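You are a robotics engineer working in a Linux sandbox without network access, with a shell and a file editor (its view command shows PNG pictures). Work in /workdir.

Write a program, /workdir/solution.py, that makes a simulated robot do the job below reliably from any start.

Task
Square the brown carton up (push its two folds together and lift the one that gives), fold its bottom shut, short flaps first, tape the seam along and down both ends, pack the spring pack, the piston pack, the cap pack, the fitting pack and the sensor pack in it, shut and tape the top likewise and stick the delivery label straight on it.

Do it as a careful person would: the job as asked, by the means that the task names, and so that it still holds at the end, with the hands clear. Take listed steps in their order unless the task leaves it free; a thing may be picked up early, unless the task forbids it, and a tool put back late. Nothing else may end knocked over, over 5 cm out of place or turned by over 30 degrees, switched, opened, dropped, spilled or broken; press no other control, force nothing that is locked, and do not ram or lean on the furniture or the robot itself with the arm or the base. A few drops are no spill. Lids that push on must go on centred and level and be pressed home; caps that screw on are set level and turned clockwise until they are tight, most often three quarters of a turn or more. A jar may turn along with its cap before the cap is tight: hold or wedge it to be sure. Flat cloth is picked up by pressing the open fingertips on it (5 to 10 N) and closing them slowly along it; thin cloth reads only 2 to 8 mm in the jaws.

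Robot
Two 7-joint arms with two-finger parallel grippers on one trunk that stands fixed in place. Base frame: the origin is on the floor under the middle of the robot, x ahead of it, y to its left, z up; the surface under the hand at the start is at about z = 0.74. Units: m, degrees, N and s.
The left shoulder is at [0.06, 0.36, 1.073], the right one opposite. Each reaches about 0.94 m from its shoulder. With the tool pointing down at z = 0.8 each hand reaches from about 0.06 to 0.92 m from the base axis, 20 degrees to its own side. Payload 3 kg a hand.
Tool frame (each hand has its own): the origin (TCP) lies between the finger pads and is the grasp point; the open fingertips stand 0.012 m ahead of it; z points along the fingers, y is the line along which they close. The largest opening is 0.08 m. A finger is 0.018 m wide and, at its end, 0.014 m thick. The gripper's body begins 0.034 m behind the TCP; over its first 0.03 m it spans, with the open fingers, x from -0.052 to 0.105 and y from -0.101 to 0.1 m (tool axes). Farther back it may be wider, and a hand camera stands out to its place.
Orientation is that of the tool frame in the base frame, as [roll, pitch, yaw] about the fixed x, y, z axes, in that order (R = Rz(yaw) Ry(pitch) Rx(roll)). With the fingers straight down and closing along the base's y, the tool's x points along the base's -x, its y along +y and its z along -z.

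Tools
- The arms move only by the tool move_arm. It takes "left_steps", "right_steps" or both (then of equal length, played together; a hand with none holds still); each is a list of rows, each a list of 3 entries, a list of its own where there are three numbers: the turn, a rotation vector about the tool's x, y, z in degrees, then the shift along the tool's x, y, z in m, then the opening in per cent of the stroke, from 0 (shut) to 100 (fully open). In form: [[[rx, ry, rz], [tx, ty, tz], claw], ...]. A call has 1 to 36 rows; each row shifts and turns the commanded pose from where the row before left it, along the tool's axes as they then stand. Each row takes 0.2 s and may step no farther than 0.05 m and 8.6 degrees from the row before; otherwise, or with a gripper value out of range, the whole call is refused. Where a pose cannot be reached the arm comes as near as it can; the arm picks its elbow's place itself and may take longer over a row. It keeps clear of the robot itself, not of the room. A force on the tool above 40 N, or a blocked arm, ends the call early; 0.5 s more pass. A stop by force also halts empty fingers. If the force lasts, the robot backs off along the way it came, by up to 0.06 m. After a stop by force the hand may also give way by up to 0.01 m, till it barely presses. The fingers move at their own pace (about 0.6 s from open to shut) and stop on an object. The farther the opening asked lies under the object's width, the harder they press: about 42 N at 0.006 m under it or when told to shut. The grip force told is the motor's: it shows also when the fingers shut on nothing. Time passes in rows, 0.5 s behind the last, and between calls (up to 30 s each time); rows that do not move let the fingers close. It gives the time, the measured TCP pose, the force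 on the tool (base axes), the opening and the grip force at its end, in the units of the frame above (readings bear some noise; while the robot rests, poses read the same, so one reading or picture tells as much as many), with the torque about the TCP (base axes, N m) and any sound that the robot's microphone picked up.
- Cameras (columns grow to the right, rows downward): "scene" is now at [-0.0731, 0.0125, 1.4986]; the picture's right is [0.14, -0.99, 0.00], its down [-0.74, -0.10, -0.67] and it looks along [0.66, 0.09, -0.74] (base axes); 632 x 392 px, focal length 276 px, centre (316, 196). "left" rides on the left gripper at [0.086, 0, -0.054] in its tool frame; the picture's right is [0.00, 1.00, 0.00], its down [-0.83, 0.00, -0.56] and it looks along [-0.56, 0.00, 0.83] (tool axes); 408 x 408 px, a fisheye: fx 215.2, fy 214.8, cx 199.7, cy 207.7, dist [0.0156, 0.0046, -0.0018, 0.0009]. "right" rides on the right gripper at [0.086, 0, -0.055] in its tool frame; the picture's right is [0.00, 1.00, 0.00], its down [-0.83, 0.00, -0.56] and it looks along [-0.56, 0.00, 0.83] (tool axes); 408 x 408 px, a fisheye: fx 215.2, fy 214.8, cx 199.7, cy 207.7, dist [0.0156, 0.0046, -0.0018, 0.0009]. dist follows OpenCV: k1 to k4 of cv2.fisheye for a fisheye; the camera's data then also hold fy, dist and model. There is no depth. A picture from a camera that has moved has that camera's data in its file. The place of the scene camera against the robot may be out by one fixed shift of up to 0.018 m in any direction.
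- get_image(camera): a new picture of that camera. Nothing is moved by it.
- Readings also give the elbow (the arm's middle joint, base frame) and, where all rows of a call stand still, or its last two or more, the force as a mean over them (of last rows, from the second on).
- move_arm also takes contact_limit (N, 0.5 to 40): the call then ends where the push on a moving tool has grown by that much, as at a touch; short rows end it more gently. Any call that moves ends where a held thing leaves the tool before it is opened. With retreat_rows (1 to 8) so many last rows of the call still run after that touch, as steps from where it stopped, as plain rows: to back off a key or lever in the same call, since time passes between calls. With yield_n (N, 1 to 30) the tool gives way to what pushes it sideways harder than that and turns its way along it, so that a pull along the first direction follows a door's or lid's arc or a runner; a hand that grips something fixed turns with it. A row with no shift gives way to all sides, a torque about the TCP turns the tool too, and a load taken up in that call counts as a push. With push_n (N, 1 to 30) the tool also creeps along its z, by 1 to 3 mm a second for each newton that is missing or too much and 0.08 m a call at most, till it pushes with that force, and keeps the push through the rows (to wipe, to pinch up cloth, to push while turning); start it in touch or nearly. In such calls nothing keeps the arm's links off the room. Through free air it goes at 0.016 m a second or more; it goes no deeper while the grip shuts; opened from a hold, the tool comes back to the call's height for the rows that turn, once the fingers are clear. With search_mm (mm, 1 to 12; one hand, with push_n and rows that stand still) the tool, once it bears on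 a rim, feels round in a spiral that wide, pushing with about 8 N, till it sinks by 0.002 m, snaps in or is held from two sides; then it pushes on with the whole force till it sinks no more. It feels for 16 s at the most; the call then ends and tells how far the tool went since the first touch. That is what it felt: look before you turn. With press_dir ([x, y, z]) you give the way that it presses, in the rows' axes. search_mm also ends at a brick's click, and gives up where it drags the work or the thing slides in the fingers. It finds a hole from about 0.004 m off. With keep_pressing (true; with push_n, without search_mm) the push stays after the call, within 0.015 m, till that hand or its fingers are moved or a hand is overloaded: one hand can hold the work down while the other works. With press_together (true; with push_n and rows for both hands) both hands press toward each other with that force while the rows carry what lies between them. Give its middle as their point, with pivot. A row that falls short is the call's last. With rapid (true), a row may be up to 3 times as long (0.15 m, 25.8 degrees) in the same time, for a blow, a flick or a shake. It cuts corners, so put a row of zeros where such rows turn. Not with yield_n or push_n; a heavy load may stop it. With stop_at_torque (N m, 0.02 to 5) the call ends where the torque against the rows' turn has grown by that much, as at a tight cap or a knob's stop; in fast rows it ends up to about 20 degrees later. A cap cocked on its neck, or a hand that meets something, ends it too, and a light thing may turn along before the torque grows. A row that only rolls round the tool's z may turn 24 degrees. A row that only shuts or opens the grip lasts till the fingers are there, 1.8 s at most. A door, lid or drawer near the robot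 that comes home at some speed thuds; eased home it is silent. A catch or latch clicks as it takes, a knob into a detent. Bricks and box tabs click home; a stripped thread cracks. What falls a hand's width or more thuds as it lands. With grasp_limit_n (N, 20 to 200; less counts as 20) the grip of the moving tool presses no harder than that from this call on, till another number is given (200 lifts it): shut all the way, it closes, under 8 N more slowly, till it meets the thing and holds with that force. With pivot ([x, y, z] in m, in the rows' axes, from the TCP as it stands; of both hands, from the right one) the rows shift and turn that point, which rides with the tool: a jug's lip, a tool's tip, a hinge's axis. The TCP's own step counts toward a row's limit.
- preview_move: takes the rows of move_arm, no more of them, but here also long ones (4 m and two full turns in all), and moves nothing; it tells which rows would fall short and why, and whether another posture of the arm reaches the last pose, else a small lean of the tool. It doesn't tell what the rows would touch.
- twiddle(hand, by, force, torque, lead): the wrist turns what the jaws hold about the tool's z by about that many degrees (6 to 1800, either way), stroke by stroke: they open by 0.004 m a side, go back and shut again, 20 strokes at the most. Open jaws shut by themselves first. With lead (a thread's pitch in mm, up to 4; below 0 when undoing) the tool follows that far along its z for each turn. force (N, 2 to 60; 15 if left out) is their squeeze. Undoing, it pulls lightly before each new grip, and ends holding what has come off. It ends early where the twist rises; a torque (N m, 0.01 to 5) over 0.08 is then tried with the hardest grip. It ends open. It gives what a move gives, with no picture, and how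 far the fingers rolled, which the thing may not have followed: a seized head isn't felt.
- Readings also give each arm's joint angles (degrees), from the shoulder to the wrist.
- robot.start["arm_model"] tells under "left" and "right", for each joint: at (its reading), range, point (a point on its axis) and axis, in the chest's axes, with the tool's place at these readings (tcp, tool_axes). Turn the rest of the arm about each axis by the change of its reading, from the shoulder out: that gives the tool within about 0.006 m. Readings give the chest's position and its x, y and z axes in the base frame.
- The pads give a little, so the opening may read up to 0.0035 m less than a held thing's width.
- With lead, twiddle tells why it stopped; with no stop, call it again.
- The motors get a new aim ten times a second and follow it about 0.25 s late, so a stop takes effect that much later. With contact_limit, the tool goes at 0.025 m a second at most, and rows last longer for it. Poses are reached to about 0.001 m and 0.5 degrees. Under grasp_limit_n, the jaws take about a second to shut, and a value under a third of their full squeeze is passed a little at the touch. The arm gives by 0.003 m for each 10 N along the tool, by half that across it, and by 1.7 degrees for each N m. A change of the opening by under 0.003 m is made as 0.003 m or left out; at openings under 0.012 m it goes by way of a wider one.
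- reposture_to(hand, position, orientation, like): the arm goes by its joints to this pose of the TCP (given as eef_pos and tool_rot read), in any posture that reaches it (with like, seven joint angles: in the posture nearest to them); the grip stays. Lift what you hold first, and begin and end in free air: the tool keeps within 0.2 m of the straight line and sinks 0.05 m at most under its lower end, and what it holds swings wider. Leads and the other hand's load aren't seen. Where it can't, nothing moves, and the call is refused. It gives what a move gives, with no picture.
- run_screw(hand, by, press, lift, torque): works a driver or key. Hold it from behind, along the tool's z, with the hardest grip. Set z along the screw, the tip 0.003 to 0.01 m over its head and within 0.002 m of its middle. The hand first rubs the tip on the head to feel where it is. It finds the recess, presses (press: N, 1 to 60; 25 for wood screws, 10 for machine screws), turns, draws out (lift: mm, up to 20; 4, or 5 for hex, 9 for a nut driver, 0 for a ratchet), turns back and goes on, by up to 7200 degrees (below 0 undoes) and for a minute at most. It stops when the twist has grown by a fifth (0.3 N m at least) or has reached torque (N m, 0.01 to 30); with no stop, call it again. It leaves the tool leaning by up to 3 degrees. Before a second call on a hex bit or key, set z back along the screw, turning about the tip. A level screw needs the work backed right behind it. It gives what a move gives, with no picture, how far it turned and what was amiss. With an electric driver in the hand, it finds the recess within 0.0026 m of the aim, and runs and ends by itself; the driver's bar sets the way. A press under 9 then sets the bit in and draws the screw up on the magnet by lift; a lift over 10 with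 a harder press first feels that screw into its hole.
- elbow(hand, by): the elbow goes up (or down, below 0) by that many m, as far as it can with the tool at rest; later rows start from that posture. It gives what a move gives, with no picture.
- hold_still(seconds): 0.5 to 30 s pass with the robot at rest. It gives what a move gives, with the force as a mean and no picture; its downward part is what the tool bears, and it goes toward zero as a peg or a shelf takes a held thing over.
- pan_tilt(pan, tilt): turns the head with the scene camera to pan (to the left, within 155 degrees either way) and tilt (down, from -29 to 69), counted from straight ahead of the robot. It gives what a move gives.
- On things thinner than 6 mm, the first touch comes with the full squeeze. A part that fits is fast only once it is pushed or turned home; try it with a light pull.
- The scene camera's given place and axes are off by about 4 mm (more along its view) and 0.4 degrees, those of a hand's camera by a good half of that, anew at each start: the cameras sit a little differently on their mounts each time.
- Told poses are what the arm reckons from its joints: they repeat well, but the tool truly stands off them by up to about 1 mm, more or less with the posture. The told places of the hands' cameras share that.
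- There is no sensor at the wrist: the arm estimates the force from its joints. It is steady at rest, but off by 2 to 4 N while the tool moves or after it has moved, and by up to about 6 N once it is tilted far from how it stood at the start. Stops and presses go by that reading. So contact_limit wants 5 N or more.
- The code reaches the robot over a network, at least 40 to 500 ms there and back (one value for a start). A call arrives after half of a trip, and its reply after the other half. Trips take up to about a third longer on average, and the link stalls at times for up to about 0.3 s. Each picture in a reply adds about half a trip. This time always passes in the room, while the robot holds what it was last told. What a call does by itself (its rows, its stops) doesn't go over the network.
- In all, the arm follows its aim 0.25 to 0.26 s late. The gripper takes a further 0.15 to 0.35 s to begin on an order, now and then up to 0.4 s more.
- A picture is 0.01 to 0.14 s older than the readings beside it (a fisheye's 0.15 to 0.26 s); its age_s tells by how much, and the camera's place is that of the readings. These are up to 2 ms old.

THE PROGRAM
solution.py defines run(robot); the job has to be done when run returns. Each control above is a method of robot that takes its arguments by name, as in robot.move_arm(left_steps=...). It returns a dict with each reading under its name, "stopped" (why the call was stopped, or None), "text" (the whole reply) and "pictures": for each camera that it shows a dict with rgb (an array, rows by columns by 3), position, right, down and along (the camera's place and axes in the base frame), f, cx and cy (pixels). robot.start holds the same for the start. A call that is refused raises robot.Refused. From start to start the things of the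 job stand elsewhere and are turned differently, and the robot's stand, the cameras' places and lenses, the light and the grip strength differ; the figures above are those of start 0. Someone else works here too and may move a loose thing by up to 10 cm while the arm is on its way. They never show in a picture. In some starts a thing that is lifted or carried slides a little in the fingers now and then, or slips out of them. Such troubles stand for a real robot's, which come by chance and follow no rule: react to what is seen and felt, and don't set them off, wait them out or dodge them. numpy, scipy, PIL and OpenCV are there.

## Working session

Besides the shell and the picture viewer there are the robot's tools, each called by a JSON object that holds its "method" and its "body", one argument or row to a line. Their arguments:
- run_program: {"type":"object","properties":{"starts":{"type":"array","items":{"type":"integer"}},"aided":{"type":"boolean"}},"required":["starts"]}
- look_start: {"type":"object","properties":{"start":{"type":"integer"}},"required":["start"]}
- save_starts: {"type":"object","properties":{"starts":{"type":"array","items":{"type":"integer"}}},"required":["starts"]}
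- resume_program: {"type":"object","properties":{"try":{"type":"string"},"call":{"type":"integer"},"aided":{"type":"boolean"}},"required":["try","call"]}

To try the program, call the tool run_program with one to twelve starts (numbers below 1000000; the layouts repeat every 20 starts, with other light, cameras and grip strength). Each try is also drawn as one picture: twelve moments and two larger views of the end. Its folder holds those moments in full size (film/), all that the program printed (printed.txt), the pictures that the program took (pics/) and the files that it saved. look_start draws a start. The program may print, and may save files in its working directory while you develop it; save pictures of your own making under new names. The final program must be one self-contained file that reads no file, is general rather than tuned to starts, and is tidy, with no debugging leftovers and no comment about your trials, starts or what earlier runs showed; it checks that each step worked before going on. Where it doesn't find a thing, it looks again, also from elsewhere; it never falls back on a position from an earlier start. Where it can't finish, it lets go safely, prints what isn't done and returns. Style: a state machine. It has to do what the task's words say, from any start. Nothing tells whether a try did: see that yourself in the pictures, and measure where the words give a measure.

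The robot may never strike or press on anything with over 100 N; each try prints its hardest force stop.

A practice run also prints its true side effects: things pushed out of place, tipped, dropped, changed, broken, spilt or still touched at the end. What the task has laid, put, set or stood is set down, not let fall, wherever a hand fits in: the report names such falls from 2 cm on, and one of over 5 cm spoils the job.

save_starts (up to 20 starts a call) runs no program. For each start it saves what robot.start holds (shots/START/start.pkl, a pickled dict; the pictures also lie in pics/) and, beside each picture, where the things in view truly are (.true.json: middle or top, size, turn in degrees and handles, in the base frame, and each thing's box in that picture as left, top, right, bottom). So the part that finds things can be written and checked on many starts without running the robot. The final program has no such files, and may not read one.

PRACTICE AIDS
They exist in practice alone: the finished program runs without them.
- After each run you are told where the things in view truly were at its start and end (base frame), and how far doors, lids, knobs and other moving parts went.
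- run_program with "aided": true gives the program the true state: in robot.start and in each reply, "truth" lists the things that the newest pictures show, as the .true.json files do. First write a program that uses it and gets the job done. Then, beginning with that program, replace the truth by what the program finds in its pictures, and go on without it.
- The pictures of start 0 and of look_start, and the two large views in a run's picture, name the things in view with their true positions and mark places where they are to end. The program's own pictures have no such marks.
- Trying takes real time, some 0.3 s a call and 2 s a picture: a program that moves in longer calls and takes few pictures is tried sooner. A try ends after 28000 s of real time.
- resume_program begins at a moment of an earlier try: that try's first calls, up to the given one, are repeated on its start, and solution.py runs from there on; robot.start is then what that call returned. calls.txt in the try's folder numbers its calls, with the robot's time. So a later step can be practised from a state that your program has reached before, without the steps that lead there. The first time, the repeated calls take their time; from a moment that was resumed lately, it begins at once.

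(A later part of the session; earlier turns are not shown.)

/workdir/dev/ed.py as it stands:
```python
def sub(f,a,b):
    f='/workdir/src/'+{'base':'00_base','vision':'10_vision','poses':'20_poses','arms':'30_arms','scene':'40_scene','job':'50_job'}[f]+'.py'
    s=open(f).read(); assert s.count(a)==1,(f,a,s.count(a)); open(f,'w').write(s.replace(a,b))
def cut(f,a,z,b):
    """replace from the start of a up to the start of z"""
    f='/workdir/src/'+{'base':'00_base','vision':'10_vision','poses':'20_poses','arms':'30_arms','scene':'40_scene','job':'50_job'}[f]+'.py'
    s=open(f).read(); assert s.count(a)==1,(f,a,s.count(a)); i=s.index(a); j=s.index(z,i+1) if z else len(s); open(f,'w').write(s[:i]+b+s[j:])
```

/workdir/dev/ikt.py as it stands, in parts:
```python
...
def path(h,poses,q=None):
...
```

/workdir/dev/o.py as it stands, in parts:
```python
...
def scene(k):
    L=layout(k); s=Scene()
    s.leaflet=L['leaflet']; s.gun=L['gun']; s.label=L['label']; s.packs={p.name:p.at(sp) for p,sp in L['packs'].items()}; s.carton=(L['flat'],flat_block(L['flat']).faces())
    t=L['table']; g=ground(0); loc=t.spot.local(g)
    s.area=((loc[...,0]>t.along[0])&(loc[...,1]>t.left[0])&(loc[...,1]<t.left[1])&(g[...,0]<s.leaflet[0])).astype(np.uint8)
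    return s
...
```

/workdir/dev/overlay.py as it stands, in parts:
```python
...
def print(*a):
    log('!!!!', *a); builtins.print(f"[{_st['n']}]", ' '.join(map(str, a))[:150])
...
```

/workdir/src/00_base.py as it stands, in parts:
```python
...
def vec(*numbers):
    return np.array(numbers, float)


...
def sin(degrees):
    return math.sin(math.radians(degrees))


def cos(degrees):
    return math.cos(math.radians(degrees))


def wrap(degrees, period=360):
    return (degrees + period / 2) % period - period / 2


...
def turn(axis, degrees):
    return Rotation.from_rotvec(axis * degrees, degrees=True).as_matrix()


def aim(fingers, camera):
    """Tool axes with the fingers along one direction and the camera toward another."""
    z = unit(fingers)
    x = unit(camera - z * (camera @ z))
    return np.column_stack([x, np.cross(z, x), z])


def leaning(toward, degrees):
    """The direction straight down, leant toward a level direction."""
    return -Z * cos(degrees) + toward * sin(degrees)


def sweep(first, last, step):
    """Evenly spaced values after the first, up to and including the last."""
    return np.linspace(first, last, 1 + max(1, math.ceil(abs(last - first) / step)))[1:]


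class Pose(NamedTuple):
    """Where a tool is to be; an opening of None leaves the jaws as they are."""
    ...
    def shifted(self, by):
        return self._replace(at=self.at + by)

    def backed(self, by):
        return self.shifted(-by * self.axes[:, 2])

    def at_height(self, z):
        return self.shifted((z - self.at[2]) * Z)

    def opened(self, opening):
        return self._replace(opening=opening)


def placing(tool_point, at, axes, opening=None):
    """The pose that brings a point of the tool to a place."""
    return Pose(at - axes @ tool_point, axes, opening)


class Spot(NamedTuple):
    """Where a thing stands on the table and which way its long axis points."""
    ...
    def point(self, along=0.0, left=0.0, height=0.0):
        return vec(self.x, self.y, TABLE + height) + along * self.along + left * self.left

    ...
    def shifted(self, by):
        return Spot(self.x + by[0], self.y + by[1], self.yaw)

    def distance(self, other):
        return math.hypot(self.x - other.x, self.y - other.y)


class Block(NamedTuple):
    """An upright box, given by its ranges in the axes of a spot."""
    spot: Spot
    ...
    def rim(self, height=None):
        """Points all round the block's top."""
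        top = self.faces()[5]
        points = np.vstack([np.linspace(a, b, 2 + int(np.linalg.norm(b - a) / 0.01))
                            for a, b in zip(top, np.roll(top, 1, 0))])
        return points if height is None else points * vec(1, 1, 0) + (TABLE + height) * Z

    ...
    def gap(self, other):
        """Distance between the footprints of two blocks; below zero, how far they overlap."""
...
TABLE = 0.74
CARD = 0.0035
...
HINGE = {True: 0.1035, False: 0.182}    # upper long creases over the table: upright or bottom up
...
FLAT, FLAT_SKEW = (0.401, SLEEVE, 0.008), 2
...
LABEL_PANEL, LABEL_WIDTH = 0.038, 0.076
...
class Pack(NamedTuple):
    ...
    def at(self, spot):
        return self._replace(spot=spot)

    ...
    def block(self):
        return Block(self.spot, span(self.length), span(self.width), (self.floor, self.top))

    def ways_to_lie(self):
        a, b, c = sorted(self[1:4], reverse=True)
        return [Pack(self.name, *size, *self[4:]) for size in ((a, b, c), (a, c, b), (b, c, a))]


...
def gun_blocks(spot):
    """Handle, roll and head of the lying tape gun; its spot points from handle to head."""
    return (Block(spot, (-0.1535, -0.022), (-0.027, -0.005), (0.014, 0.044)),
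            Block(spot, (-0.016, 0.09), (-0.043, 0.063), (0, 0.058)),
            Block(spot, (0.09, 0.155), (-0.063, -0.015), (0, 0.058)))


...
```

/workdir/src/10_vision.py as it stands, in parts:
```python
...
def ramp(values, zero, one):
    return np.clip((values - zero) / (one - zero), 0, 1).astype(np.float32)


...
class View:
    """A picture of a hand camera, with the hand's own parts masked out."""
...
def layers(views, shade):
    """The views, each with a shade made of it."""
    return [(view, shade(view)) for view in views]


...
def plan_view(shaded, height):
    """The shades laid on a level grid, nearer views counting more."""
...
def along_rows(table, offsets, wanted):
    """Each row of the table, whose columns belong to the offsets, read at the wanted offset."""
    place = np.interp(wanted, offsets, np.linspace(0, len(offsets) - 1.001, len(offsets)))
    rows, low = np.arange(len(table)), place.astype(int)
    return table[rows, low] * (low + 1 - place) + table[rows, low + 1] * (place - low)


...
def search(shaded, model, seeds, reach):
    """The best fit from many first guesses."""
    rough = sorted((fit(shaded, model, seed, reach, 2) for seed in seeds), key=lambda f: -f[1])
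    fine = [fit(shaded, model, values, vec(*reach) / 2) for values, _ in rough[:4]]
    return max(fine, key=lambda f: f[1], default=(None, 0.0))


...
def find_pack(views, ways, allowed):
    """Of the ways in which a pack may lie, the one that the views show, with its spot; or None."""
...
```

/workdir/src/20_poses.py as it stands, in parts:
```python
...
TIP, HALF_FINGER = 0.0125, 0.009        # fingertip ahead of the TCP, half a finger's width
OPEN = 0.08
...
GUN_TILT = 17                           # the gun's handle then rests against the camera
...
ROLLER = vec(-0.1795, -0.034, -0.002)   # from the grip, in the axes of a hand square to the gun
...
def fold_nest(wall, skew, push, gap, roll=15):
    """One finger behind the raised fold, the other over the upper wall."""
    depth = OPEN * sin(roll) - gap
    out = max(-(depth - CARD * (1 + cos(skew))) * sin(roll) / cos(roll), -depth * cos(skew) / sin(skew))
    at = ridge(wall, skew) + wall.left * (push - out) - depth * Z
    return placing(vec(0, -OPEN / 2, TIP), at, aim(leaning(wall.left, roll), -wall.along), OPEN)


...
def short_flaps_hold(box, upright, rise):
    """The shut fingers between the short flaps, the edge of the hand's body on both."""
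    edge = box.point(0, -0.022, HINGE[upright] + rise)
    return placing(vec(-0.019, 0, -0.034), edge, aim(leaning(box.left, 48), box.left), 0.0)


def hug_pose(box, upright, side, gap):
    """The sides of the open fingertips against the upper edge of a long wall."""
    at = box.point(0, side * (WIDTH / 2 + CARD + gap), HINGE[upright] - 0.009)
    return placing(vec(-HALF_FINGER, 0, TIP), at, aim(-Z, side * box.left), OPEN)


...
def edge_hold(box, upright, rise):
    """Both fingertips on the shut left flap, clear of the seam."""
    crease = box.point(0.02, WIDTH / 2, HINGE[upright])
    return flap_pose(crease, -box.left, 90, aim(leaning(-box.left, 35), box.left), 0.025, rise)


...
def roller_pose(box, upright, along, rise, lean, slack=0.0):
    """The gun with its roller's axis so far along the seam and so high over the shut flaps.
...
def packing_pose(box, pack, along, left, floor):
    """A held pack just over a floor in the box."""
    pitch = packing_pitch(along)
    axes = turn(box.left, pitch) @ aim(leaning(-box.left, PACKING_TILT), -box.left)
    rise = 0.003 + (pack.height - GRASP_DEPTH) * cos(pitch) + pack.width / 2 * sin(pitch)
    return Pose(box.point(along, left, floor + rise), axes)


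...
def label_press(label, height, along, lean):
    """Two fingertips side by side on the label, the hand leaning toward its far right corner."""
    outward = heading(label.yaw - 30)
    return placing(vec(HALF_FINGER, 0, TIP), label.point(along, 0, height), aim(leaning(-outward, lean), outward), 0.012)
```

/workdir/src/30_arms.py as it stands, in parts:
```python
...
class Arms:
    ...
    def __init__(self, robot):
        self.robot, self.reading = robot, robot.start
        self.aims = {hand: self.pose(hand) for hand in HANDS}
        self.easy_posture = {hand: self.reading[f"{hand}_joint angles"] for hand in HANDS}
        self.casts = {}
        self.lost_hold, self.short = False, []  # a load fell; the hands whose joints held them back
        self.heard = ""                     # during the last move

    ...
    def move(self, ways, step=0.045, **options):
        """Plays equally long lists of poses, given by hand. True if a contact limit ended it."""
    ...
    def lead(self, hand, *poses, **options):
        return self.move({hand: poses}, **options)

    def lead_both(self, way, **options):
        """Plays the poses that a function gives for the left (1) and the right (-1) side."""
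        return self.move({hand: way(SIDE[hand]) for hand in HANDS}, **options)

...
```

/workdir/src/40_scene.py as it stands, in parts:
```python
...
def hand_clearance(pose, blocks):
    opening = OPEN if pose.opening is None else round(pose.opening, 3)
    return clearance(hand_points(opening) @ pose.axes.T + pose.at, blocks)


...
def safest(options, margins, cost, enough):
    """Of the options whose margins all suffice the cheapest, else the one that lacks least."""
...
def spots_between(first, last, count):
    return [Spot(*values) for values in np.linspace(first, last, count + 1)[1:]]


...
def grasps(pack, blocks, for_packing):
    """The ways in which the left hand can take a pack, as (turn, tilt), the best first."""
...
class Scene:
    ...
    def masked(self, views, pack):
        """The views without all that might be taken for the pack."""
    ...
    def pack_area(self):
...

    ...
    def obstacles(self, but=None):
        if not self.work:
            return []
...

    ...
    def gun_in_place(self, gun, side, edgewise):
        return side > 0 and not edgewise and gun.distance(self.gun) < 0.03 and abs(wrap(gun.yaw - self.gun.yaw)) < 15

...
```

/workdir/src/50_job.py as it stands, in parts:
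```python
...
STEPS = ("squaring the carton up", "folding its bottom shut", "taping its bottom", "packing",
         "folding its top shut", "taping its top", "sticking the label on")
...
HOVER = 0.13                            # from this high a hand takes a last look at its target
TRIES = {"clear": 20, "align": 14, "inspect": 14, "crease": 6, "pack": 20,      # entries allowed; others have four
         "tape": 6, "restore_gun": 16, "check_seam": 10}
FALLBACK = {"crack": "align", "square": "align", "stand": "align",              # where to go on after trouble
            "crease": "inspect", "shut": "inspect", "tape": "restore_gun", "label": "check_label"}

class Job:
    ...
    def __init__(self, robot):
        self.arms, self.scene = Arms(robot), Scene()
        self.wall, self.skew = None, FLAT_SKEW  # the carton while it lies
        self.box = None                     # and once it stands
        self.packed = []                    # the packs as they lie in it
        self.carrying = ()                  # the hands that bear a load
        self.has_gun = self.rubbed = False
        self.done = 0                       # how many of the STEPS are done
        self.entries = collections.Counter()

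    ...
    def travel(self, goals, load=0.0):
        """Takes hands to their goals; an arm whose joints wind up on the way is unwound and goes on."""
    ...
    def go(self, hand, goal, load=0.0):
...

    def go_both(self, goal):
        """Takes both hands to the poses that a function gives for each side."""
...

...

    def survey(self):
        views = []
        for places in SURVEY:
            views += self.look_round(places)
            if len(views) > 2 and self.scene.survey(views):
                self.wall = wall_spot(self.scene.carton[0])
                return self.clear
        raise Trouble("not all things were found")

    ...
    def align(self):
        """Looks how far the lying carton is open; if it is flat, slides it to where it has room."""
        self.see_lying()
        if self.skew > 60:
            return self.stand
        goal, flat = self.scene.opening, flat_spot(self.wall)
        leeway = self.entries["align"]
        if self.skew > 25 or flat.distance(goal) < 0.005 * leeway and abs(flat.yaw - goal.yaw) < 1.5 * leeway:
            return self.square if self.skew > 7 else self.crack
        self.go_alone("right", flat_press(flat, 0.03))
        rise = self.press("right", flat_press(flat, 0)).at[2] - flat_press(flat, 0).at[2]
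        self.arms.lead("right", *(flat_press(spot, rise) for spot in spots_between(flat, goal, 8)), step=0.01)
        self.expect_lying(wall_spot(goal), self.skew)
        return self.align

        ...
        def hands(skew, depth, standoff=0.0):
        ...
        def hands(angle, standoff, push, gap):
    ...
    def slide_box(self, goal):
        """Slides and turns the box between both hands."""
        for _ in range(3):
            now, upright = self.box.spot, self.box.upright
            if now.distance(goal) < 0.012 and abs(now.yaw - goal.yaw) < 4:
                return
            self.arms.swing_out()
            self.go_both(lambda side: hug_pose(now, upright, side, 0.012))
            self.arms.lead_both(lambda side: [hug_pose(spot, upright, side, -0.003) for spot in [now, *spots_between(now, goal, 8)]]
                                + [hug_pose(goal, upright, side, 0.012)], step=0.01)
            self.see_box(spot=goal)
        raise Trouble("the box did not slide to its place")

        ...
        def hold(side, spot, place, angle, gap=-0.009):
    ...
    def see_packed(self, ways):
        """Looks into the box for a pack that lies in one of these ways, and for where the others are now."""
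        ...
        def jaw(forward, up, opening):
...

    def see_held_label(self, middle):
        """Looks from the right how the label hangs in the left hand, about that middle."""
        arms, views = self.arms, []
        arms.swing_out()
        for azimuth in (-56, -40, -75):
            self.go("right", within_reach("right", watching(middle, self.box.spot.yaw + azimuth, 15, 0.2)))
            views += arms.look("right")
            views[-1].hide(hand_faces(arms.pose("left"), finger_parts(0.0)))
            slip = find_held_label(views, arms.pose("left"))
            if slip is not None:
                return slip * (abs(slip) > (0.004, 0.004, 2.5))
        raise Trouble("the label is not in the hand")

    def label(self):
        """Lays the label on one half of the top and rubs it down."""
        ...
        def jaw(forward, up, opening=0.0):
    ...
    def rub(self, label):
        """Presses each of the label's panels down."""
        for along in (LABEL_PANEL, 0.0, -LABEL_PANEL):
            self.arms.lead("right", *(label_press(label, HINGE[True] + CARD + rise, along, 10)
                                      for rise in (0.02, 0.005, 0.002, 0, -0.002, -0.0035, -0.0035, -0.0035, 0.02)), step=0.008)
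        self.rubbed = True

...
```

```bash
cd /workdir && awk 'length>125{print FILENAME":"FNR": "length}' src/*.py; grep -n "except" src/*.py; cat dev/overlay.py | head -80
```

```text
src/10_vision.py:93: 130
src/10_vision.py:268: 134
src/10_vision.py:419: 127
src/20_poses.py:151: 126
src/40_scene.py:103: 127
src/40_scene.py:114: 128
src/40_scene.py:187: 126
src/40_scene.py:213: 126
src/40_scene.py:359: 130
src/50_job.py:310: 134
src/50_job.py:369: 129
src/50_job.py:407: 130
src/50_job.py:431: 132
src/50_job.py:495: 139
src/50_job.py:524: 128
src/50_job.py:554: 126
src/50_job.py:556: 131
src/50_job.py:616: 132
src/50_job.py:717: 130
src/50_job.py:761: 128
src/30_arms.py:147:        except self.robot.Refused:
src/50_job.py:35:            except (Trouble, self.arms.robot.Refused) as trouble:
src/50_job.py:55:            except Trouble:
src/50_job.py:84:            except (Trouble, arms.robot.Refused) as trouble:


# ======================================================= development overlay
import base64, builtins, pickle, sys, time, traceback
np.set_printoptions(linewidth=250, suppress=True, precision=4)
_log = open('log.txt', 'w', buffering=1)
_st = dict(n=0, t0=time.time(), job=None, tr={})
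def log(*a): builtins.print(*a, file=_log)
def print(*a):
    log('!!!!', *a); builtins.print(f"[{_st['n']}]", ' '.join(map(str, a))[:150])
def _plain(o):
    if isinstance(o, tuple) and hasattr(o, '_fields'): return ('@', type(o).__name__, [_plain(x) for x in o])
    if isinstance(o, (tuple, list)): return type(o)(_plain(x) for x in o)
    if type(o) is dict: return {k: _plain(v) for k, v in o.items()}
    return o
def _rich(o):
    if isinstance(o, tuple) and len(o) == 3 and isinstance(o[0], str) and o[0] == '@': return globals()[o[1]](*[_rich(x) for x in o[2]])
    if isinstance(o, (tuple, list)): return type(o)(_rich(x) for x in o)
    if type(o) is dict: return {k: _rich(v) for k, v in o.items()}
    return o
def _f(v, k=1, d=0): return '(' + ','.join('%.*f' % (d, x * k) for x in v) + ')'
def _truth(r):
    out = []
    for t in r.get('truth') or []:
        n = t['name'].replace('brown carton', 'C').replace(' flap', '').replace(' pack', '').replace('bottom', 'B').replace('top', 'T').replace(' ', '_')
        if 'now' in t: v, s = vec(t['now']) / 1.5, '%.0f' % t['now']
        else: v, s = vec(*[x * 700 for x in t.get('centre', (0, 0, 0))], t.get('yaw') or 0, t.get('tilt') or 0), _f(t.get('centre', ()), 1000) + 'y%.0f' % (t.get('yaw') or 0) + ('t%.0f' % t['tilt'] if t.get('tilt') else '')
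        if n not in _st['tr'] or abs(v - _st['tr'][n]).max() > 1:
            _st['tr'][n] = v; out.append(n + '=' + s)
    return ' '.join(out)
_KNOWN = None
class Proxy:
    def __init__(s, robot): s._r = robot; s.start = robot.start; s.Refused = robot.Refused
    def __getattr__(s, name):
        def call(**kw):
            fr = [f for f in traceback.extract_stack() if f.name not in ('call', '<lambda>', '<genexpr>', 'move', 'play', 'lead', 'lead_both', 'run', '_run', 'state', 'wrapped') and 'solution' in f.filename]
            where = '>'.join(f.name for f in fr[1:]) + ':%d' % fr[0].lineno if fr else ''
            _st['n'] += 1
            try: r = getattr(s._r, name)(**kw)
            except s.Refused as e: log(_st['n'], name, where, 'REFUSED', e); raise
            line = '%d %.0fs %s %s' % (_st['n'], r.get('time_s', -1), '' if name == 'move_arm' else name + ' ' + kw.get('camera', ''), where)
            job = _st['job']
            for h in HANDS:
                if h + '_steps' in kw or kw.get('hand') == h:
                    p = Pose(vec(*r[h + '_eef_pos']), Rotation.from_euler('xyz', r[h + '_tool_rot'], degrees=True).as_matrix())
                    d = deviation(job.arms.aims[h], p); q = vec(*r[h + '_joint angles'])
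                    m = np.minimum(q - vec(-164, -99, -164, 6, -164, -33, -209), vec(164, 99, 164, 174, 164, 179, 119) - q)
                    line += ' %s%s' % (h[0].upper(), _f(p.at, 1000))
                    if np.linalg.norm(r[h + '_ft_force']) > 3.5: line += 'F' + _f(r[h + '_ft_force'])
                    if d[0] > .002 or d[1] > 1.5: line += ' miss%.0f/%.0f' % (d[0] * 1000, d[1])
                    if r[h + '_gripper_force'] > 5: line += ' o%.1f/%.0fN' % (r[h + '_opening'] * 1000, r[h + '_gripper_force'])
                    if m.min() < 6 or d[0] > .012: line += ' q' + _f(q)
            if r.get('stopped'): line += ' STOP ' + r['stopped'][:110]
            extra = {k: v for k, v in r.items() if k not in s.start and k not in ('truth', 'pictures') and not any(w in k for w in ('mean', 'allow a turn', 'taken', 'stops so far', 'stopped in'))}
            if extra: line += ' ' + str(extra)[:220]
            log(line, _truth(r))
            return r
        return call
def _draw(tag, views, faces):
    ims = []
    for view in views[-4:]:
        im = cv2.resize(np.clip(view.picture['rgb'] * 1.25 * (0.6 + 0.4 * view.free[..., None]), 0, 255).astype(np.uint8), None, fx=1.5, fy=1.5, interpolation=cv2.INTER_CUBIC)
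        for f in faces:
            for o in view.project(np.concatenate([f[:, :, None], edge_points(f, 6)], 2)).reshape(len(f), -1, 2):
                cv2.polylines(im, [np.round((o * 1.5 + .25) * 16).astype(np.int32)], True, (0, 255, 255), 1, cv2.LINE_AA, 4)
        ims.append(im[:560])
    cv2.imwrite('f%03d_%s.jpg' % (_st['n'], tag), np.hstack(ims)[..., ::-1])
def _wrap(owner, name, after):
    get, put = (owner.get, owner.__setitem__) if isinstance(owner, dict) else (lambda n: getattr(owner, n), lambda n, v: setattr(owner, n, v))
    inner = get(name)
    def wrapped(*a, **k):
        r = inner(*a, **k); after(r, *a, **k); return r
    put(name, wrapped)
def _sp(s): return 'None' if s is None else '(%.0f,%.0f)y%.1f' % (s.x * 1000, s.y * 1000, s.yaw)
G = globals()
_wrap(G, 'find_carton', lambda r, views, faces, *a: (log('   SEE carton', _sp(r[0]), _f(r[1], 1, 1), 'q%.2f' % r[2]), _draw('carton', views, [faces(r[0], *r[1])])))
_wrap(G, 'find_pack', lambda r, views, ways, *a: (log('   SEE', ways[0].name, _sp(r and r.spot), r and r.height), len(views) == 1 and _draw('pack_' + ways[0].name[:3], views, [r.block().faces()] if r else [])))
_wrap(G, 'find_gun', lambda r, views, *a: (log('   SEE gun', _sp(r[0]), r[1:]), _st['n'] > 20 and _draw('gun', views[-2:], [(edgewise_gun_faces if r[2] else gun_faces)(*r[:2])] if r[0] else [])))
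_wrap(G, 'find_label', lambda r, views, *a: (log('   SEE label', _sp(r)), len(views) == 1 and _draw('label', views, [label_block(r, FEEDER[2]).faces()] if r else [])))
_wrap(G, 'find_label_on', lambda r, views, g, h: (log('   SEE stuck label', _sp(r), 'goal', _sp(g)), _draw('stuck', views, [label_block(r, h).faces()] if r else [])))
```

```bash
cd /workdir && cp -r src src_081 && awk 'length>120{print FILENAME":"FNR":"$0}' src/*.py
```

```text
src/10_vision.py:93:        cores = [cv2.erode(core.astype(np.float32), np.ones((size, size))) for core, size in ((shade > 0.7, 3), (shade < 0.4, 7))]
src/10_vision.py:268:        quality = ramp(along_rows(cv2.dilate(strength, np.ones((1, 3))), offsets, motion @ change), 0.1, 0.45) @ weight / weight.sum()
src/10_vision.py:338:    slip, quality = search(layers(views, View.white), functools.partial(held_label_faces, hand), seeds, (0.012, 0.012, 12))
src/10_vision.py:419:    table = cv2.morphologyEx((plan_view(layers(views, View.table), 0) > 0.5).astype(np.uint8), cv2.MORPH_OPEN, np.ones((5, 5)))
src/20_poses.py:151:    corners = (np.vstack([block.rim(h) for block in gun_blocks(Spot(0, 0, 0)) for h in block.height]) - lying.at) @ lying.axes
src/20_poses.py:167:    return Pose(box.point(along, 0, HINGE[upright] + CARD + rise) - axes @ (ROLLER - slack * X), axes @ turn(Y, -GUN_TILT))
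src/20_poses.py:234:    return placing(vec(HALF_FINGER, 0, TIP), label.point(along, 0, height), aim(leaning(-outward, lean), outward), 0.012)
src/40_scene.py:103:        yield hand_clearance(packing_pose(box, pack, *station).opened(pack.width + 0.009), [other.block() for other in packed])
src/40_scene.py:104:        yield min((other.block().gap(lying.block()) for other in packed if other.top > lying.floor + 0.004), default=1.0)
src/40_scene.py:114:        return lying.floor + min((other.spot.distance(lying.spot) for other in packed if other.top == lying.floor), default=0.0)
src/40_scene.py:187:            pack = find_pack(self.masked(views, pack), pack.ways_to_lie() if name in self.upset else [pack], self.pack_area())
src/40_scene.py:197:            poses = [within_reach("left", Pose(vec(x, y, TABLE + height), DOWN, OPEN)) for height in (0.16, 0.2, 0.25, 0.32)]
src/40_scene.py:213:        return [pack.block() for pack in self.packs.values() if pack.spot and pack.colour[0] > 0] + list(gun_blocks(self.gun))
src/40_scene.py:309:        moved, margin = safest(options, margins, lambda p: p.spot.distance(now) + abs(p.spot.yaw - now.yaw) / 1500, 0.008)
src/40_scene.py:359:        shifts = [self.gun.point() + vec(x, y, 0) - gun.point() for x in (-0.08, -0.04, 0, 0.04) for y in (-0.12, -0.06, 0, 0.06)]
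src/50_job.py:54:                return arms.move({hand: self.scene.route(hand, arms.aims[hand], goal, load) for hand, goal in goals.items()})
src/50_job.py:177:        if seen.spot.distance(pack.spot) > 0.008 or abs(seen.spot.yaw - pack.spot.yaw) > 8 or seen.height != pack.height:
src/50_job.py:227:            ((self.drag, pack, scene.drag(pack)) for pack in packs if not grasps(pack, scene.obstacles(pack.name), False)),
src/50_job.py:301:        arms.lead_both(lambda side: [hands(skew, 0.008, -0.015, 0.006)(side), hands(skew, 0, 0, 0.006)(side)], step=0.01)
src/50_job.py:310:            return fold_nest(slid, angle, 0.003, np.interp(angle, [95, 120], [-0.008, -0.002]), np.interp(angle, [110, 133], [15, 9]))
src/50_job.py:369:        if abs(box.skew - 90) > 6 or not box.is_splayed() or box.spot.distance(goal) > 0.025 or abs(box.spot.yaw - goal.yaw) > 6:
src/50_job.py:402:        self.go_both(lambda side: under[1].shifted(0.05 * box.left) if side > 0 else short_flaps_hold(box, upright, 0.11))
src/50_job.py:407:        arms.lead("right", short_flaps_hold(box, upright, 0.006).backed(0.01), short_flaps_hold(box, upright, 0.002).backed(0.09),
src/50_job.py:431:            self.arms.lead_both(lambda side: [hug_pose(spot, upright, side, -0.003) for spot in [now, *spots_between(now, goal, 8)]]
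src/50_job.py:495:        arms.lead("right", *(hanging.shifted(-length * sin(angle) * home.along).at_height(TABLE + length * cos(angle) + 0.029 * sin(angle))
src/50_job.py:524:        self.arms.lead("right", *(roller_pose(self.box.spot, self.box.upright, *station, slack) for station in fine), step=step)
src/50_job.py:554:        roll = functools.partial(self.roll, slack=arms.aims["right"].at[2] - roller_pose(box, upright, 0.113, 0.007, 8).at[2])
src/50_job.py:556:        arms.lead("left", seam_hold(box, upright, 0.012).shifted(0.02 * Z), edge_hold(box, upright, 0.03).shifted(0.04 * box.left),
src/50_job.py:616:        arms.lead_both(lambda side: [hold(side, goal, landing, roll + 90), hold(side, goal, landing, roll + 90, 0.012)], step=0.004)
src/50_job.py:631:        if not pack.spot and self.see_packed([way._replace(floor=floor) for way in pack.ways_to_lie() for floor in floors]):
src/50_job.py:644:            self.go("left", packing_pose(box, pack, *stations[0]).at_height(TABLE + HINGE[True] + pack.height), pack.height)
src/50_job.py:715:        arms.lead("left", *(jaw(*at, 0.04) for at in ((-0.0265, -0.012), (-0.0265, 0.003), (-0.013, 0.023), (-0.01, 0.012))),
src/50_job.py:717:        arms.lead("left", *(jaw(-0.01, 0.012, opening) for opening in (0.032, 0.024, 0.016, 0.008, 0, 0, 0, 0)), grasp_limit_n=20)
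src/50_job.py:718:        arms.lead("left", jaw(-0.02, 0.025, 0), jaw(-0.045, 0.05, 0), jaw(-0.075, 0.08, 0), jaw(-0.115, 0.12, 0), step=0.008)
src/50_job.py:761:                                      for rise in (0.02, 0.005, 0.002, 0, -0.002, -0.0035, -0.0035, -0.0035, 0.02)), step=0.008)
```

```bash
cd /workdir && python3 - <<'E'
import sys; sys.path.insert(0,'dev')
from ed import *
V,P,S,J='vision','poses','scene','job'
sub(V,'np.ones((size, size))) for core, size in','np.ones((size, size)))\n                 for core, size in')
sub(V,'''        quality = ramp(along_rows(cv2.dilate(strength, np.ones((1, 3))), offsets, motion @ change), 0.1, 0.45) @ weight / weight.sum()
''','''        on_outline = along_rows(cv2.dilate(strength, np.ones((1, 3))), offsets, motion @ change)
        quality = ramp(on_outline, 0.1, 0.45) @ weight / weight.sum()
''')
sub(V,'''    slip, quality = search(layers(views, View.white), functools.partial(held_label_faces, hand), seeds, (0.012, 0.012, 12))
''','''    model = functools.partial(held_label_faces, hand)
    slip, quality = search(layers(views, View.white), model, seeds, (0.012, 0.012, 12))
''')
sub(V,'''    table = cv2.morphologyEx((plan_view(layers(views, View.table), 0) > 0.5).astype(np.uint8), cv2.MORPH_OPEN, np.ones((5, 5)))
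''','''    table = (plan_view(layers(views, View.table), 0) > 0.5).astype(np.uint8)
    table = cv2.morphologyEx(table, cv2.MORPH_OPEN, np.ones((5, 5)))
''')
sub(P,'''    corners = (np.vstack([block.rim(h) for block in gun_blocks(Spot(0, 0, 0)) for h in block.height]) - lying.at) @ lying.axes
''','''    rims = np.vstack([block.rim(height) for block in gun_blocks(Spot(0, 0, 0)) for height in block.height])
    corners = (rims - lying.at) @ lying.axes
''')
sub(P,'''    return Pose(box.point(along, 0, HINGE[upright] + CARD + rise) - axes @ (ROLLER - slack * X), axes @ turn(Y, -GUN_TILT))
''','''    roller = box.point(along, 0, HINGE[upright] + CARD + rise)
    return Pose(roller - axes @ (ROLLER - slack * X), axes @ turn(Y, -GUN_TILT))
''')
sub(P,'''    return placing(vec(HALF_FINGER, 0, TIP), label.point(along, 0, height), aim(leaning(-outward, lean), outward), 0.012)
''','''    axes = aim(leaning(-outward, lean), outward)
    return placing(vec(HALF_FINGER, 0, TIP), label.point(along, 0, height), axes, 0.012)
''')
sub(S,'''        yield hand_clearance(packing_pose(box, pack, *station).opened(pack.width + 0.009), [other.block() for other in packed])
        yield min((other.block().gap(lying.block()) for other in packed if other.top > lying.floor + 0.004), default=1.0)
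''','''        letting_go = packing_pose(box, pack, *station).opened(pack.width + 0.009)
        yield hand_clearance(letting_go, [other.block() for other in packed])
        beside = [other for other in packed if other.top > lying.floor + 0.004]
        yield min((other.block().gap(lying.block()) for other in beside), default=1.0)
''')
sub(S,'''        return lying.floor + min((other.spot.distance(lying.spot) for other in packed if other.top == lying.floor), default=0.0)
''','''        under = [other for other in packed if other.top == lying.floor]
        return lying.floor + min((other.spot.distance(lying.spot) for other in under), default=0.0)
''')
sub(S,'''            pack = find_pack(self.masked(views, pack), pack.ways_to_lie() if name in self.upset else [pack], self.pack_area())
''','''            ways = pack.ways_to_lie() if name in self.upset else [pack]
            pack = find_pack(self.masked(views, pack), ways, self.pack_area())
''')
sub(S,'DOWN, OPEN)) for height in (0.16','DOWN, OPEN))\n                     for height in (0.16')
sub(S,'''        return [pack.block() for pack in self.packs.values() if pack.spot and pack.colour[0] > 0] + list(gun_blocks(self.gun))
''','''        warm_packs = [pack.block() for pack in self.packs.values() if pack.spot and pack.colour[0] > 0]
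        return warm_packs + list(gun_blocks(self.gun))
''')
sub(S,'safest(options, margins, lambda p: p.spot.distance(now)','safest(options, margins,\n                               lambda p: p.spot.distance(now)')
sub(S,'- gun.point() for x in (-0.08','- gun.point()\n                  for x in (-0.08')
sub(J,'goal, load) for hand, goal in goals.items()})','goal, load)\n                                  for hand, goal in goals.items()})')
sub(J,'''        if seen.spot.distance(pack.spot) > 0.008 or abs(seen.spot.yaw - pack.spot.yaw) > 8 or seen.height != pack.height:
''','''        if not seen.spot.is_near(pack.spot, 0.008, 8) or seen.height != pack.height:
''')
sub('base','''        return math.hypot(self.x - other.x, self.y - other.y)
''','''        return math.hypot(self.x - other.x, self.y - other.y)

    def is_near(self, other, distance, degrees):
        return self.distance(other) < distance and abs(wrap(self.yaw - other.yaw)) < degrees
''')
sub(J,'flat.distance(goal) < 0.005 * leeway and abs(flat.yaw - goal.yaw) < 1.5 * leeway','flat.is_near(goal, 0.005 * leeway, 1.5 * leeway)')
sub(J,'box.spot.distance(goal) > 0.025 or abs(box.spot.yaw - goal.yaw) > 6','not box.spot.is_near(goal, 0.025, 6)')
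sub(J,'now.distance(goal) < 0.012 and abs(now.yaw - goal.yaw) < 4','now.is_near(goal, 0.012, 4)')
sub(S,'gun.distance(self.gun) < 0.03 and abs(wrap(gun.yaw - self.gun.yaw)) < 15','gun.is_near(self.gun, 0.03, 15)')
sub(J,'for pack in packs if not grasps(pack, scene.obstacles(pack.name), False)),','for pack in packs\n             if not grasps(pack, scene.obstacles(pack.name), False)),')
sub(J,'hands(skew, 0, 0, 0.006)(side)], step=0.01)','hands(skew, 0, 0, 0.006)(side)],\n                       step=0.01)')
sub(J,'''            return fold_nest(slid, angle, 0.003, np.interp(angle, [95, 120], [-0.008, -0.002]), np.interp(angle, [110, 133], [15, 9]))
''','''            gap, roll = np.interp(angle, [95, 120], [-0.008, -0.002]), np.interp(angle, [110, 133], [15, 9])
            return fold_nest(slid, angle, 0.003, gap, roll)
''')
sub(J,'''        self.go_both(lambda side: under[1].shifted(0.05 * box.left) if side > 0 else short_flaps_hold(box, upright, 0.11))
        arms.move({"left": [under[1]], "right": [short_flaps_hold(box, upright, 0.06)]})
        arms.lead("right", short_flaps_hold(box, upright, 0.001), step=0.006)
''','''        hold = functools.partial(short_flaps_hold, box, upright)
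        self.travel({"left": under[1].shifted(0.05 * box.left), "right": hold(0.11)})
        arms.move({"left": [under[1]], "right": [hold(0.06)]})
        arms.lead("right", hold(0.001), step=0.006)
''')
sub(J,'''short_flaps_hold(box, upright, 0.006).backed(0.01), short_flaps_hold(box, upright, 0.002).backed(0.09),
                  step=0.02)''','hold(0.006).backed(0.01), hold(0.002).backed(0.09), step=0.02)')
sub(J,'''            self.arms.lead_both(lambda side: [hug_pose(spot, upright, side, -0.003) for spot in [now, *spots_between(now, goal, 8)]]
''','''            way = [now, *spots_between(now, goal, 8)]
            self.arms.lead_both(lambda side: [hug_pose(spot, upright, side, -0.003) for spot in way]
''')
sub(J,'''        arms.lead("right", *(hanging.shifted(-length * sin(angle) * home.along).at_height(TABLE + length * cos(angle) + 0.029 * sin(angle))
                             for angle in sweep(0, 34, 3)), goal.shifted(0.001 * Z), step=0.012)
''','''        way = [hanging.shifted(-length * sin(angle) * home.along)
               .at_height(TABLE + length * cos(angle) + 0.029 * sin(angle)) for angle in sweep(0, 34, 3)]
        arms.lead("right", *way, goal.shifted(0.001 * Z), step=0.012)
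''')
sub(J,'''        self.arms.lead("right", *(roller_pose(self.box.spot, self.box.upright, *station, slack) for station in fine), step=step)
''','''        way = [roller_pose(self.box.spot, self.box.upright, *station, slack) for station in fine]
        self.arms.lead("right", *way, step=step)
''')
sub(J,'''        roll = functools.partial(self.roll, slack=arms.aims["right"].at[2] - roller_pose(box, upright, 0.113, 0.007, 8).at[2])
''','''        slack = arms.aims["right"].at[2] - roller_pose(box, upright, 0.113, 0.007, 8).at[2]
        roll = functools.partial(self.roll, slack=slack)
''')
sub(J,'''shifted(0.02 * Z), edge_hold(box, upright, 0.03).shifted(0.04 * box.left),
                  edge_hold(box, upright, 0.01))''','''shifted(0.02 * Z),
                  edge_hold(box, upright, 0.03).shifted(0.04 * box.left), edge_hold(box, upright, 0.01))''')
sub(J,'''[hold(side, goal, landing, roll + 90), hold(side, goal, landing, roll + 90, 0.012)], step=0.004)''','''[hold(side, goal, landing, roll + 90, gap) for gap in (-0.009, 0.012)], step=0.004)''')
sub(J,'''        if not pack.spot and self.see_packed([way._replace(floor=floor) for way in pack.ways_to_lie() for floor in floors]):
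''','''        fallen_in = [way._replace(floor=floor) for way in pack.ways_to_lie() for floor in floors]
        if not pack.spot and self.see_packed(fallen_in):
''')
sub(J,'''            self.go("left", packing_pose(box, pack, *stations[0]).at_height(TABLE + HINGE[True] + pack.height), pack.height)
''','''            over_box = packing_pose(box, pack, *stations[0]).at_height(TABLE + HINGE[True] + pack.height)
            self.go("left", over_box, pack.height)
''')
cut(J,'''        arms.lead("left", *(jaw(*at, 0.04) for at in''','''
    def see_held_label''','''        slipping_under = ((-0.0265, -0.012), (-0.0265, 0.003), (-0.013, 0.023), (-0.01, 0.012))
        arms.lead("left", *(jaw(*at, 0.04) for at in slipping_under), step=0.005)
        shutting = (0.032, 0.024, 0.016, 0.008, 0, 0, 0, 0)
        arms.lead("left", *(jaw(-0.01, 0.012, opening) for opening in shutting), grasp_limit_n=20)
        peeling = ((-0.02, 0.025), (-0.045, 0.05), (-0.075, 0.08), (-0.115, 0.12))
        arms.lead("left", *(jaw(*at, 0) for at in peeling), step=0.008)
''')
sub(J,'''        for along in (LABEL_PANEL, 0.0, -LABEL_PANEL):
            self.arms.lead("right", *(label_press(label, HINGE[True] + CARD + rise, along, 10)
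                                      for rise in (0.02, 0.005, 0.002, 0, -0.002, -0.0035, -0.0035, -0.0035, 0.02)), step=0.008)
''','''        heights = HINGE[True] + CARD + vec(0.02, 0.005, 0.002, 0, -0.002, -0.0035, -0.0035, -0.0035, 0.02)
        for along in (LABEL_PANEL, 0.0, -LABEL_PANEL):
            self.arms.lead("right", *(label_press(label, height, along, 10) for height in heights), step=0.008)
''')
sub(J,'''            except (Trouble, self.arms.robot.Refused) as trouble:
                print(f"Trouble in state''','''            except Exception as trouble:    # whatever it was, the hands have to let go safely
                print(f"Trouble in state''')
sub(J,'''TRIES = {"clear": 20, "align": 14, "inspect": 14, "crease": 6, "pack": 20,      # entries allowed; others have four
         "tape": 6, "restore_gun": 16, "check_seam": 10}
FALLBACK = {"crack": "align", "square": "align", "stand": "align",              # where to go on after trouble
''','''# How often a state may be entered within one step of the job; those not named have four tries.
TRIES = {"clear": 20, "align": 14, "inspect": 14, "crease": 6, "pack": 20,
         "tape": 6, "restore_gun": 16, "check_seam": 10}
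# The state with which to go on after trouble; those not named begin anew themselves.
FALLBACK = {"crack": "align", "square": "align", "stand": "align",
''')
sub(J,'''        self.wall, self.skew = None, FLAT_SKEW  # the carton while it lies
        self.box = None                     # and once it stands
        self.packed = []                    # the packs as they lie in it
        self.carrying = ()                  # the hands that bear a load
        self.has_gun = self.rubbed = False
        self.done = 0                       # how many of the STEPS are done
''','''        self.wall, self.skew = None, FLAT_SKEW  # the carton while it lies
        self.box = None                         # and once it stands
        self.packed = []                        # the packs as they lie in it
        self.carrying = ()                      # the hands that bear a load
        self.has_gun = self.rubbed = False
        self.done = 0                           # how many of the STEPS are done
''')
sub('arms','''        self.heard = ""                     # during the last move''','''        self.heard = ""                         # during the last move''')
sub(J,'''    def survey(self):
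''','''    def survey(self):
        """Finds the things on the table and plans where to work."""
''')
E
cat dev/ed.py; awk 'length>120{print FILENAME":"FNR":"$0}' src/*.py; diff <(cat src_081/50_job.py) src/50_job.py | grep -A14 "slipping_under = "; sed -n 80,140p dev/overlay.py
```

```text
def sub(f,a,b):
    f='/workdir/src/'+{'base':'00_base','vision':'10_vision','poses':'20_poses','arms':'30_arms','scene':'40_scene','job':'50_job'}[f]+'.py'
    s=open(f).read(); assert s.count(a)==1,(f,a,s.count(a)); open(f,'w').write(s.replace(a,b))
def cut(f,a,z,b):
    """replace from the start of a up to the start of z"""
    f='/workdir/src/'+{'base':'00_base','vision':'10_vision','poses':'20_poses','arms':'30_arms','scene':'40_scene','job':'50_job'}[f]+'.py'
    s=open(f).read(); assert s.count(a)==1,(f,a,s.count(a)); i=s.index(a); j=s.index(z,i+1) if z else len(s); open(f,'w').write(s[:i]+b+s[j:])
>         slipping_under = ((-0.0265, -0.012), (-0.0265, 0.003), (-0.013, 0.023), (-0.01, 0.012))
>         arms.lead("left", *(jaw(*at, 0.04) for at in slipping_under), step=0.005)
>         shutting = (0.032, 0.024, 0.016, 0.008, 0, 0, 0, 0)
>         arms.lead("left", *(jaw(-0.01, 0.012, opening) for opening in shutting), grasp_limit_n=20)
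>         peeling = ((-0.02, 0.025), (-0.045, 0.05), (-0.075, 0.08), (-0.115, 0.12))
>         arms.lead("left", *(jaw(*at, 0) for at in peeling), step=0.008)
758a774
>         heights = HINGE[True] + CARD + vec(0.02, 0.005, 0.002, 0, -0.002, -0.0035, -0.0035, -0.0035, 0.02)
760,761c776
<             self.arms.lead("right", *(label_press(label, HINGE[True] + CARD + rise, along, 10)
<                                       for rise in (0.02, 0.005, 0.002, 0, -0.002, -0.0035, -0.0035, -0.0035, 0.02)), step=0.008)
---
>             self.arms.lead("right", *(label_press(label, height, along, 10) for height in heights), step=0.008)
_wrap(G, 'find_label_on', lambda r, views, g, h: (log('   SEE stuck label', _sp(r), 'goal', _sp(g)), _draw('stuck', views, [label_block(r, h).faces()] if r else [])))
_wrap(G, 'tape_cover', lambda r, views, *a: (log('   SEE tape', _f(r, 1, 2)), _draw('tape', views, [])))
_wrap(Scene, 'survey', lambda r, s, views: (log('   SURVEY', r, _sp(s.leaflet), *[_sp(x) for x in (s.opening, s.work, s.taping)]), s.gun and s.label and _draw('survey', views, [p.block().faces() for p in s.packs.values() if p.spot] + [s.carton[1], gun_faces(s.gun), label_block(s.label, FEEDER[2]).faces()])))
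def _keep(views, arms, *hands):
    for h, v in zip(hands, views):
        pic = dict(v.picture, rgb=cv2.imencode('.png', v.picture['rgb'])[1])
        pickle.dump((pic, _plain([arms.pose(h), arms.pose(HANDS[1 - HANDS.index(h)])]), arms.casts[h]), open('v%03d%s.pkl' % (_st['n'], h[0]), 'wb'))
_wrap(Arms, 'look', _keep)
class Halt(BaseException): pass
def shot(name):
    r = _st['job'].arms.robot.get_image(camera='scene')
    cv2.imwrite('f%03d_%s.jpg' % (_st['n'], name), cv2.resize(r['pictures']['scene']['rgb'], None, fx=2, fy=2, interpolation=cv2.INTER_CUBIC)[..., ::-1])
def _state(name):
    inner = getattr(Job, name)
    def state(job):
        log('==== %s (call %d, real %.0f s)' % (name, _st['n'], time.time() - _st['t0']))
        if HALT and HALT(name, job): raise Halt
        d = dict(state=name, n=_st['n'], job={k: v for k, v in vars(job).items() if k not in ('arms', 'scene')}, scene=vars(job.scene),
                 arms={k: v for k, v in vars(job.arms).items() if k not in ('robot', 'reading')})
        pickle.dump(_plain(d), open('snap%03d.pkl' % _st['n'], 'wb'))
        try: return inner(job)
        except Trouble:
            shot('trouble'); _st['troubles'] = _st.get('troubles', 0) + 1
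            if _st['troubles'] > MAX_TROUBLE: print('HALT', sys.exc_info()[1]); raise Halt
            raise
    state.__name__ = name
    setattr(Job, name, state)
for _n in STATES: _state(_n)
def run(robot):
    job = _st['job'] = Job(Proxy(robot)); first = job.survey
    if RESUME:
        d = pickle.loads(base64.b64decode(RESUME)); d0 = d['job']['box']; d = _rich(d)
        vars(job).update(d['job']); vars(job.scene).update(d['scene']); vars(job.arms).update(d['arms'])
        job.packed = job.packed or []; job.box = job.box and len(d0[2]) == 6 and job.box._replace(far=job.box.near) or job.box
        if not isinstance(job.scene.leaflet, Spot): f = job.scene.leaflet; job.scene.leaflet = Spot(f[0], (f[1] + f[2]) / 2, 0)
        for h in HANDS: job.arms.resync(h)
        job.entries.clear(); first = getattr(job, FIRST or d['state']); _st['n'] = d['n']
    try: job.run(first)
    except Halt: print('halted')
    except Exception: print(traceback.format_exc()[-150:]); log(traceback.format_exc())
    print('real %.0f s' % (time.time() - _st['t0']))
_wrap(G, 'find_held_label', lambda r, views, hand: (log('   SEE held label', r), _draw('held', views, [held_label_faces(hand, *r)] if r is not None else [])))
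```

```bash
cd /workdir && time python3 dev/mock.py 0 7 2>&1 | tail -12 | cut -c1-200; ./build final && tail -5 solution.py && wc solution.py && grep -n "truth\|open(\|pickle" solution.py
```

```text
   label:765 {'box': (-0.003)}
   label:766 {'box': (-0.003)}
   label:767>go:65>travel:56 {'box': (-0.003)}
   label:769>rub:776 {'box': (-0.003)}
   label:769>rub:776 {'box': (-0.003)}
   label:769>rub:776 {'box': (-0.003)}
   ease left check_label:781>see_box:142>see_carton:115 [119.  -0. -71. 117.   1.  38.  -3.]
      -> [ 25.  -0.  23. 117.   2.  38.  -3.] 0
   ease right check_label:781>see_box:142>see_carton:115 [-120.   55.  129.  145.  -32.   56.  -20.]
      -> [ 20. -35. -18. 147.  10.  50. -52.] 13
The job is done.
sim 858 calls 296 pics 75


def run(robot):
    job = Job(robot)
    job.run(job.survey)
  2407  13341 114741 solution.py
real	1m1.493s
user	1m1.212s
sys	0m0.267s
```

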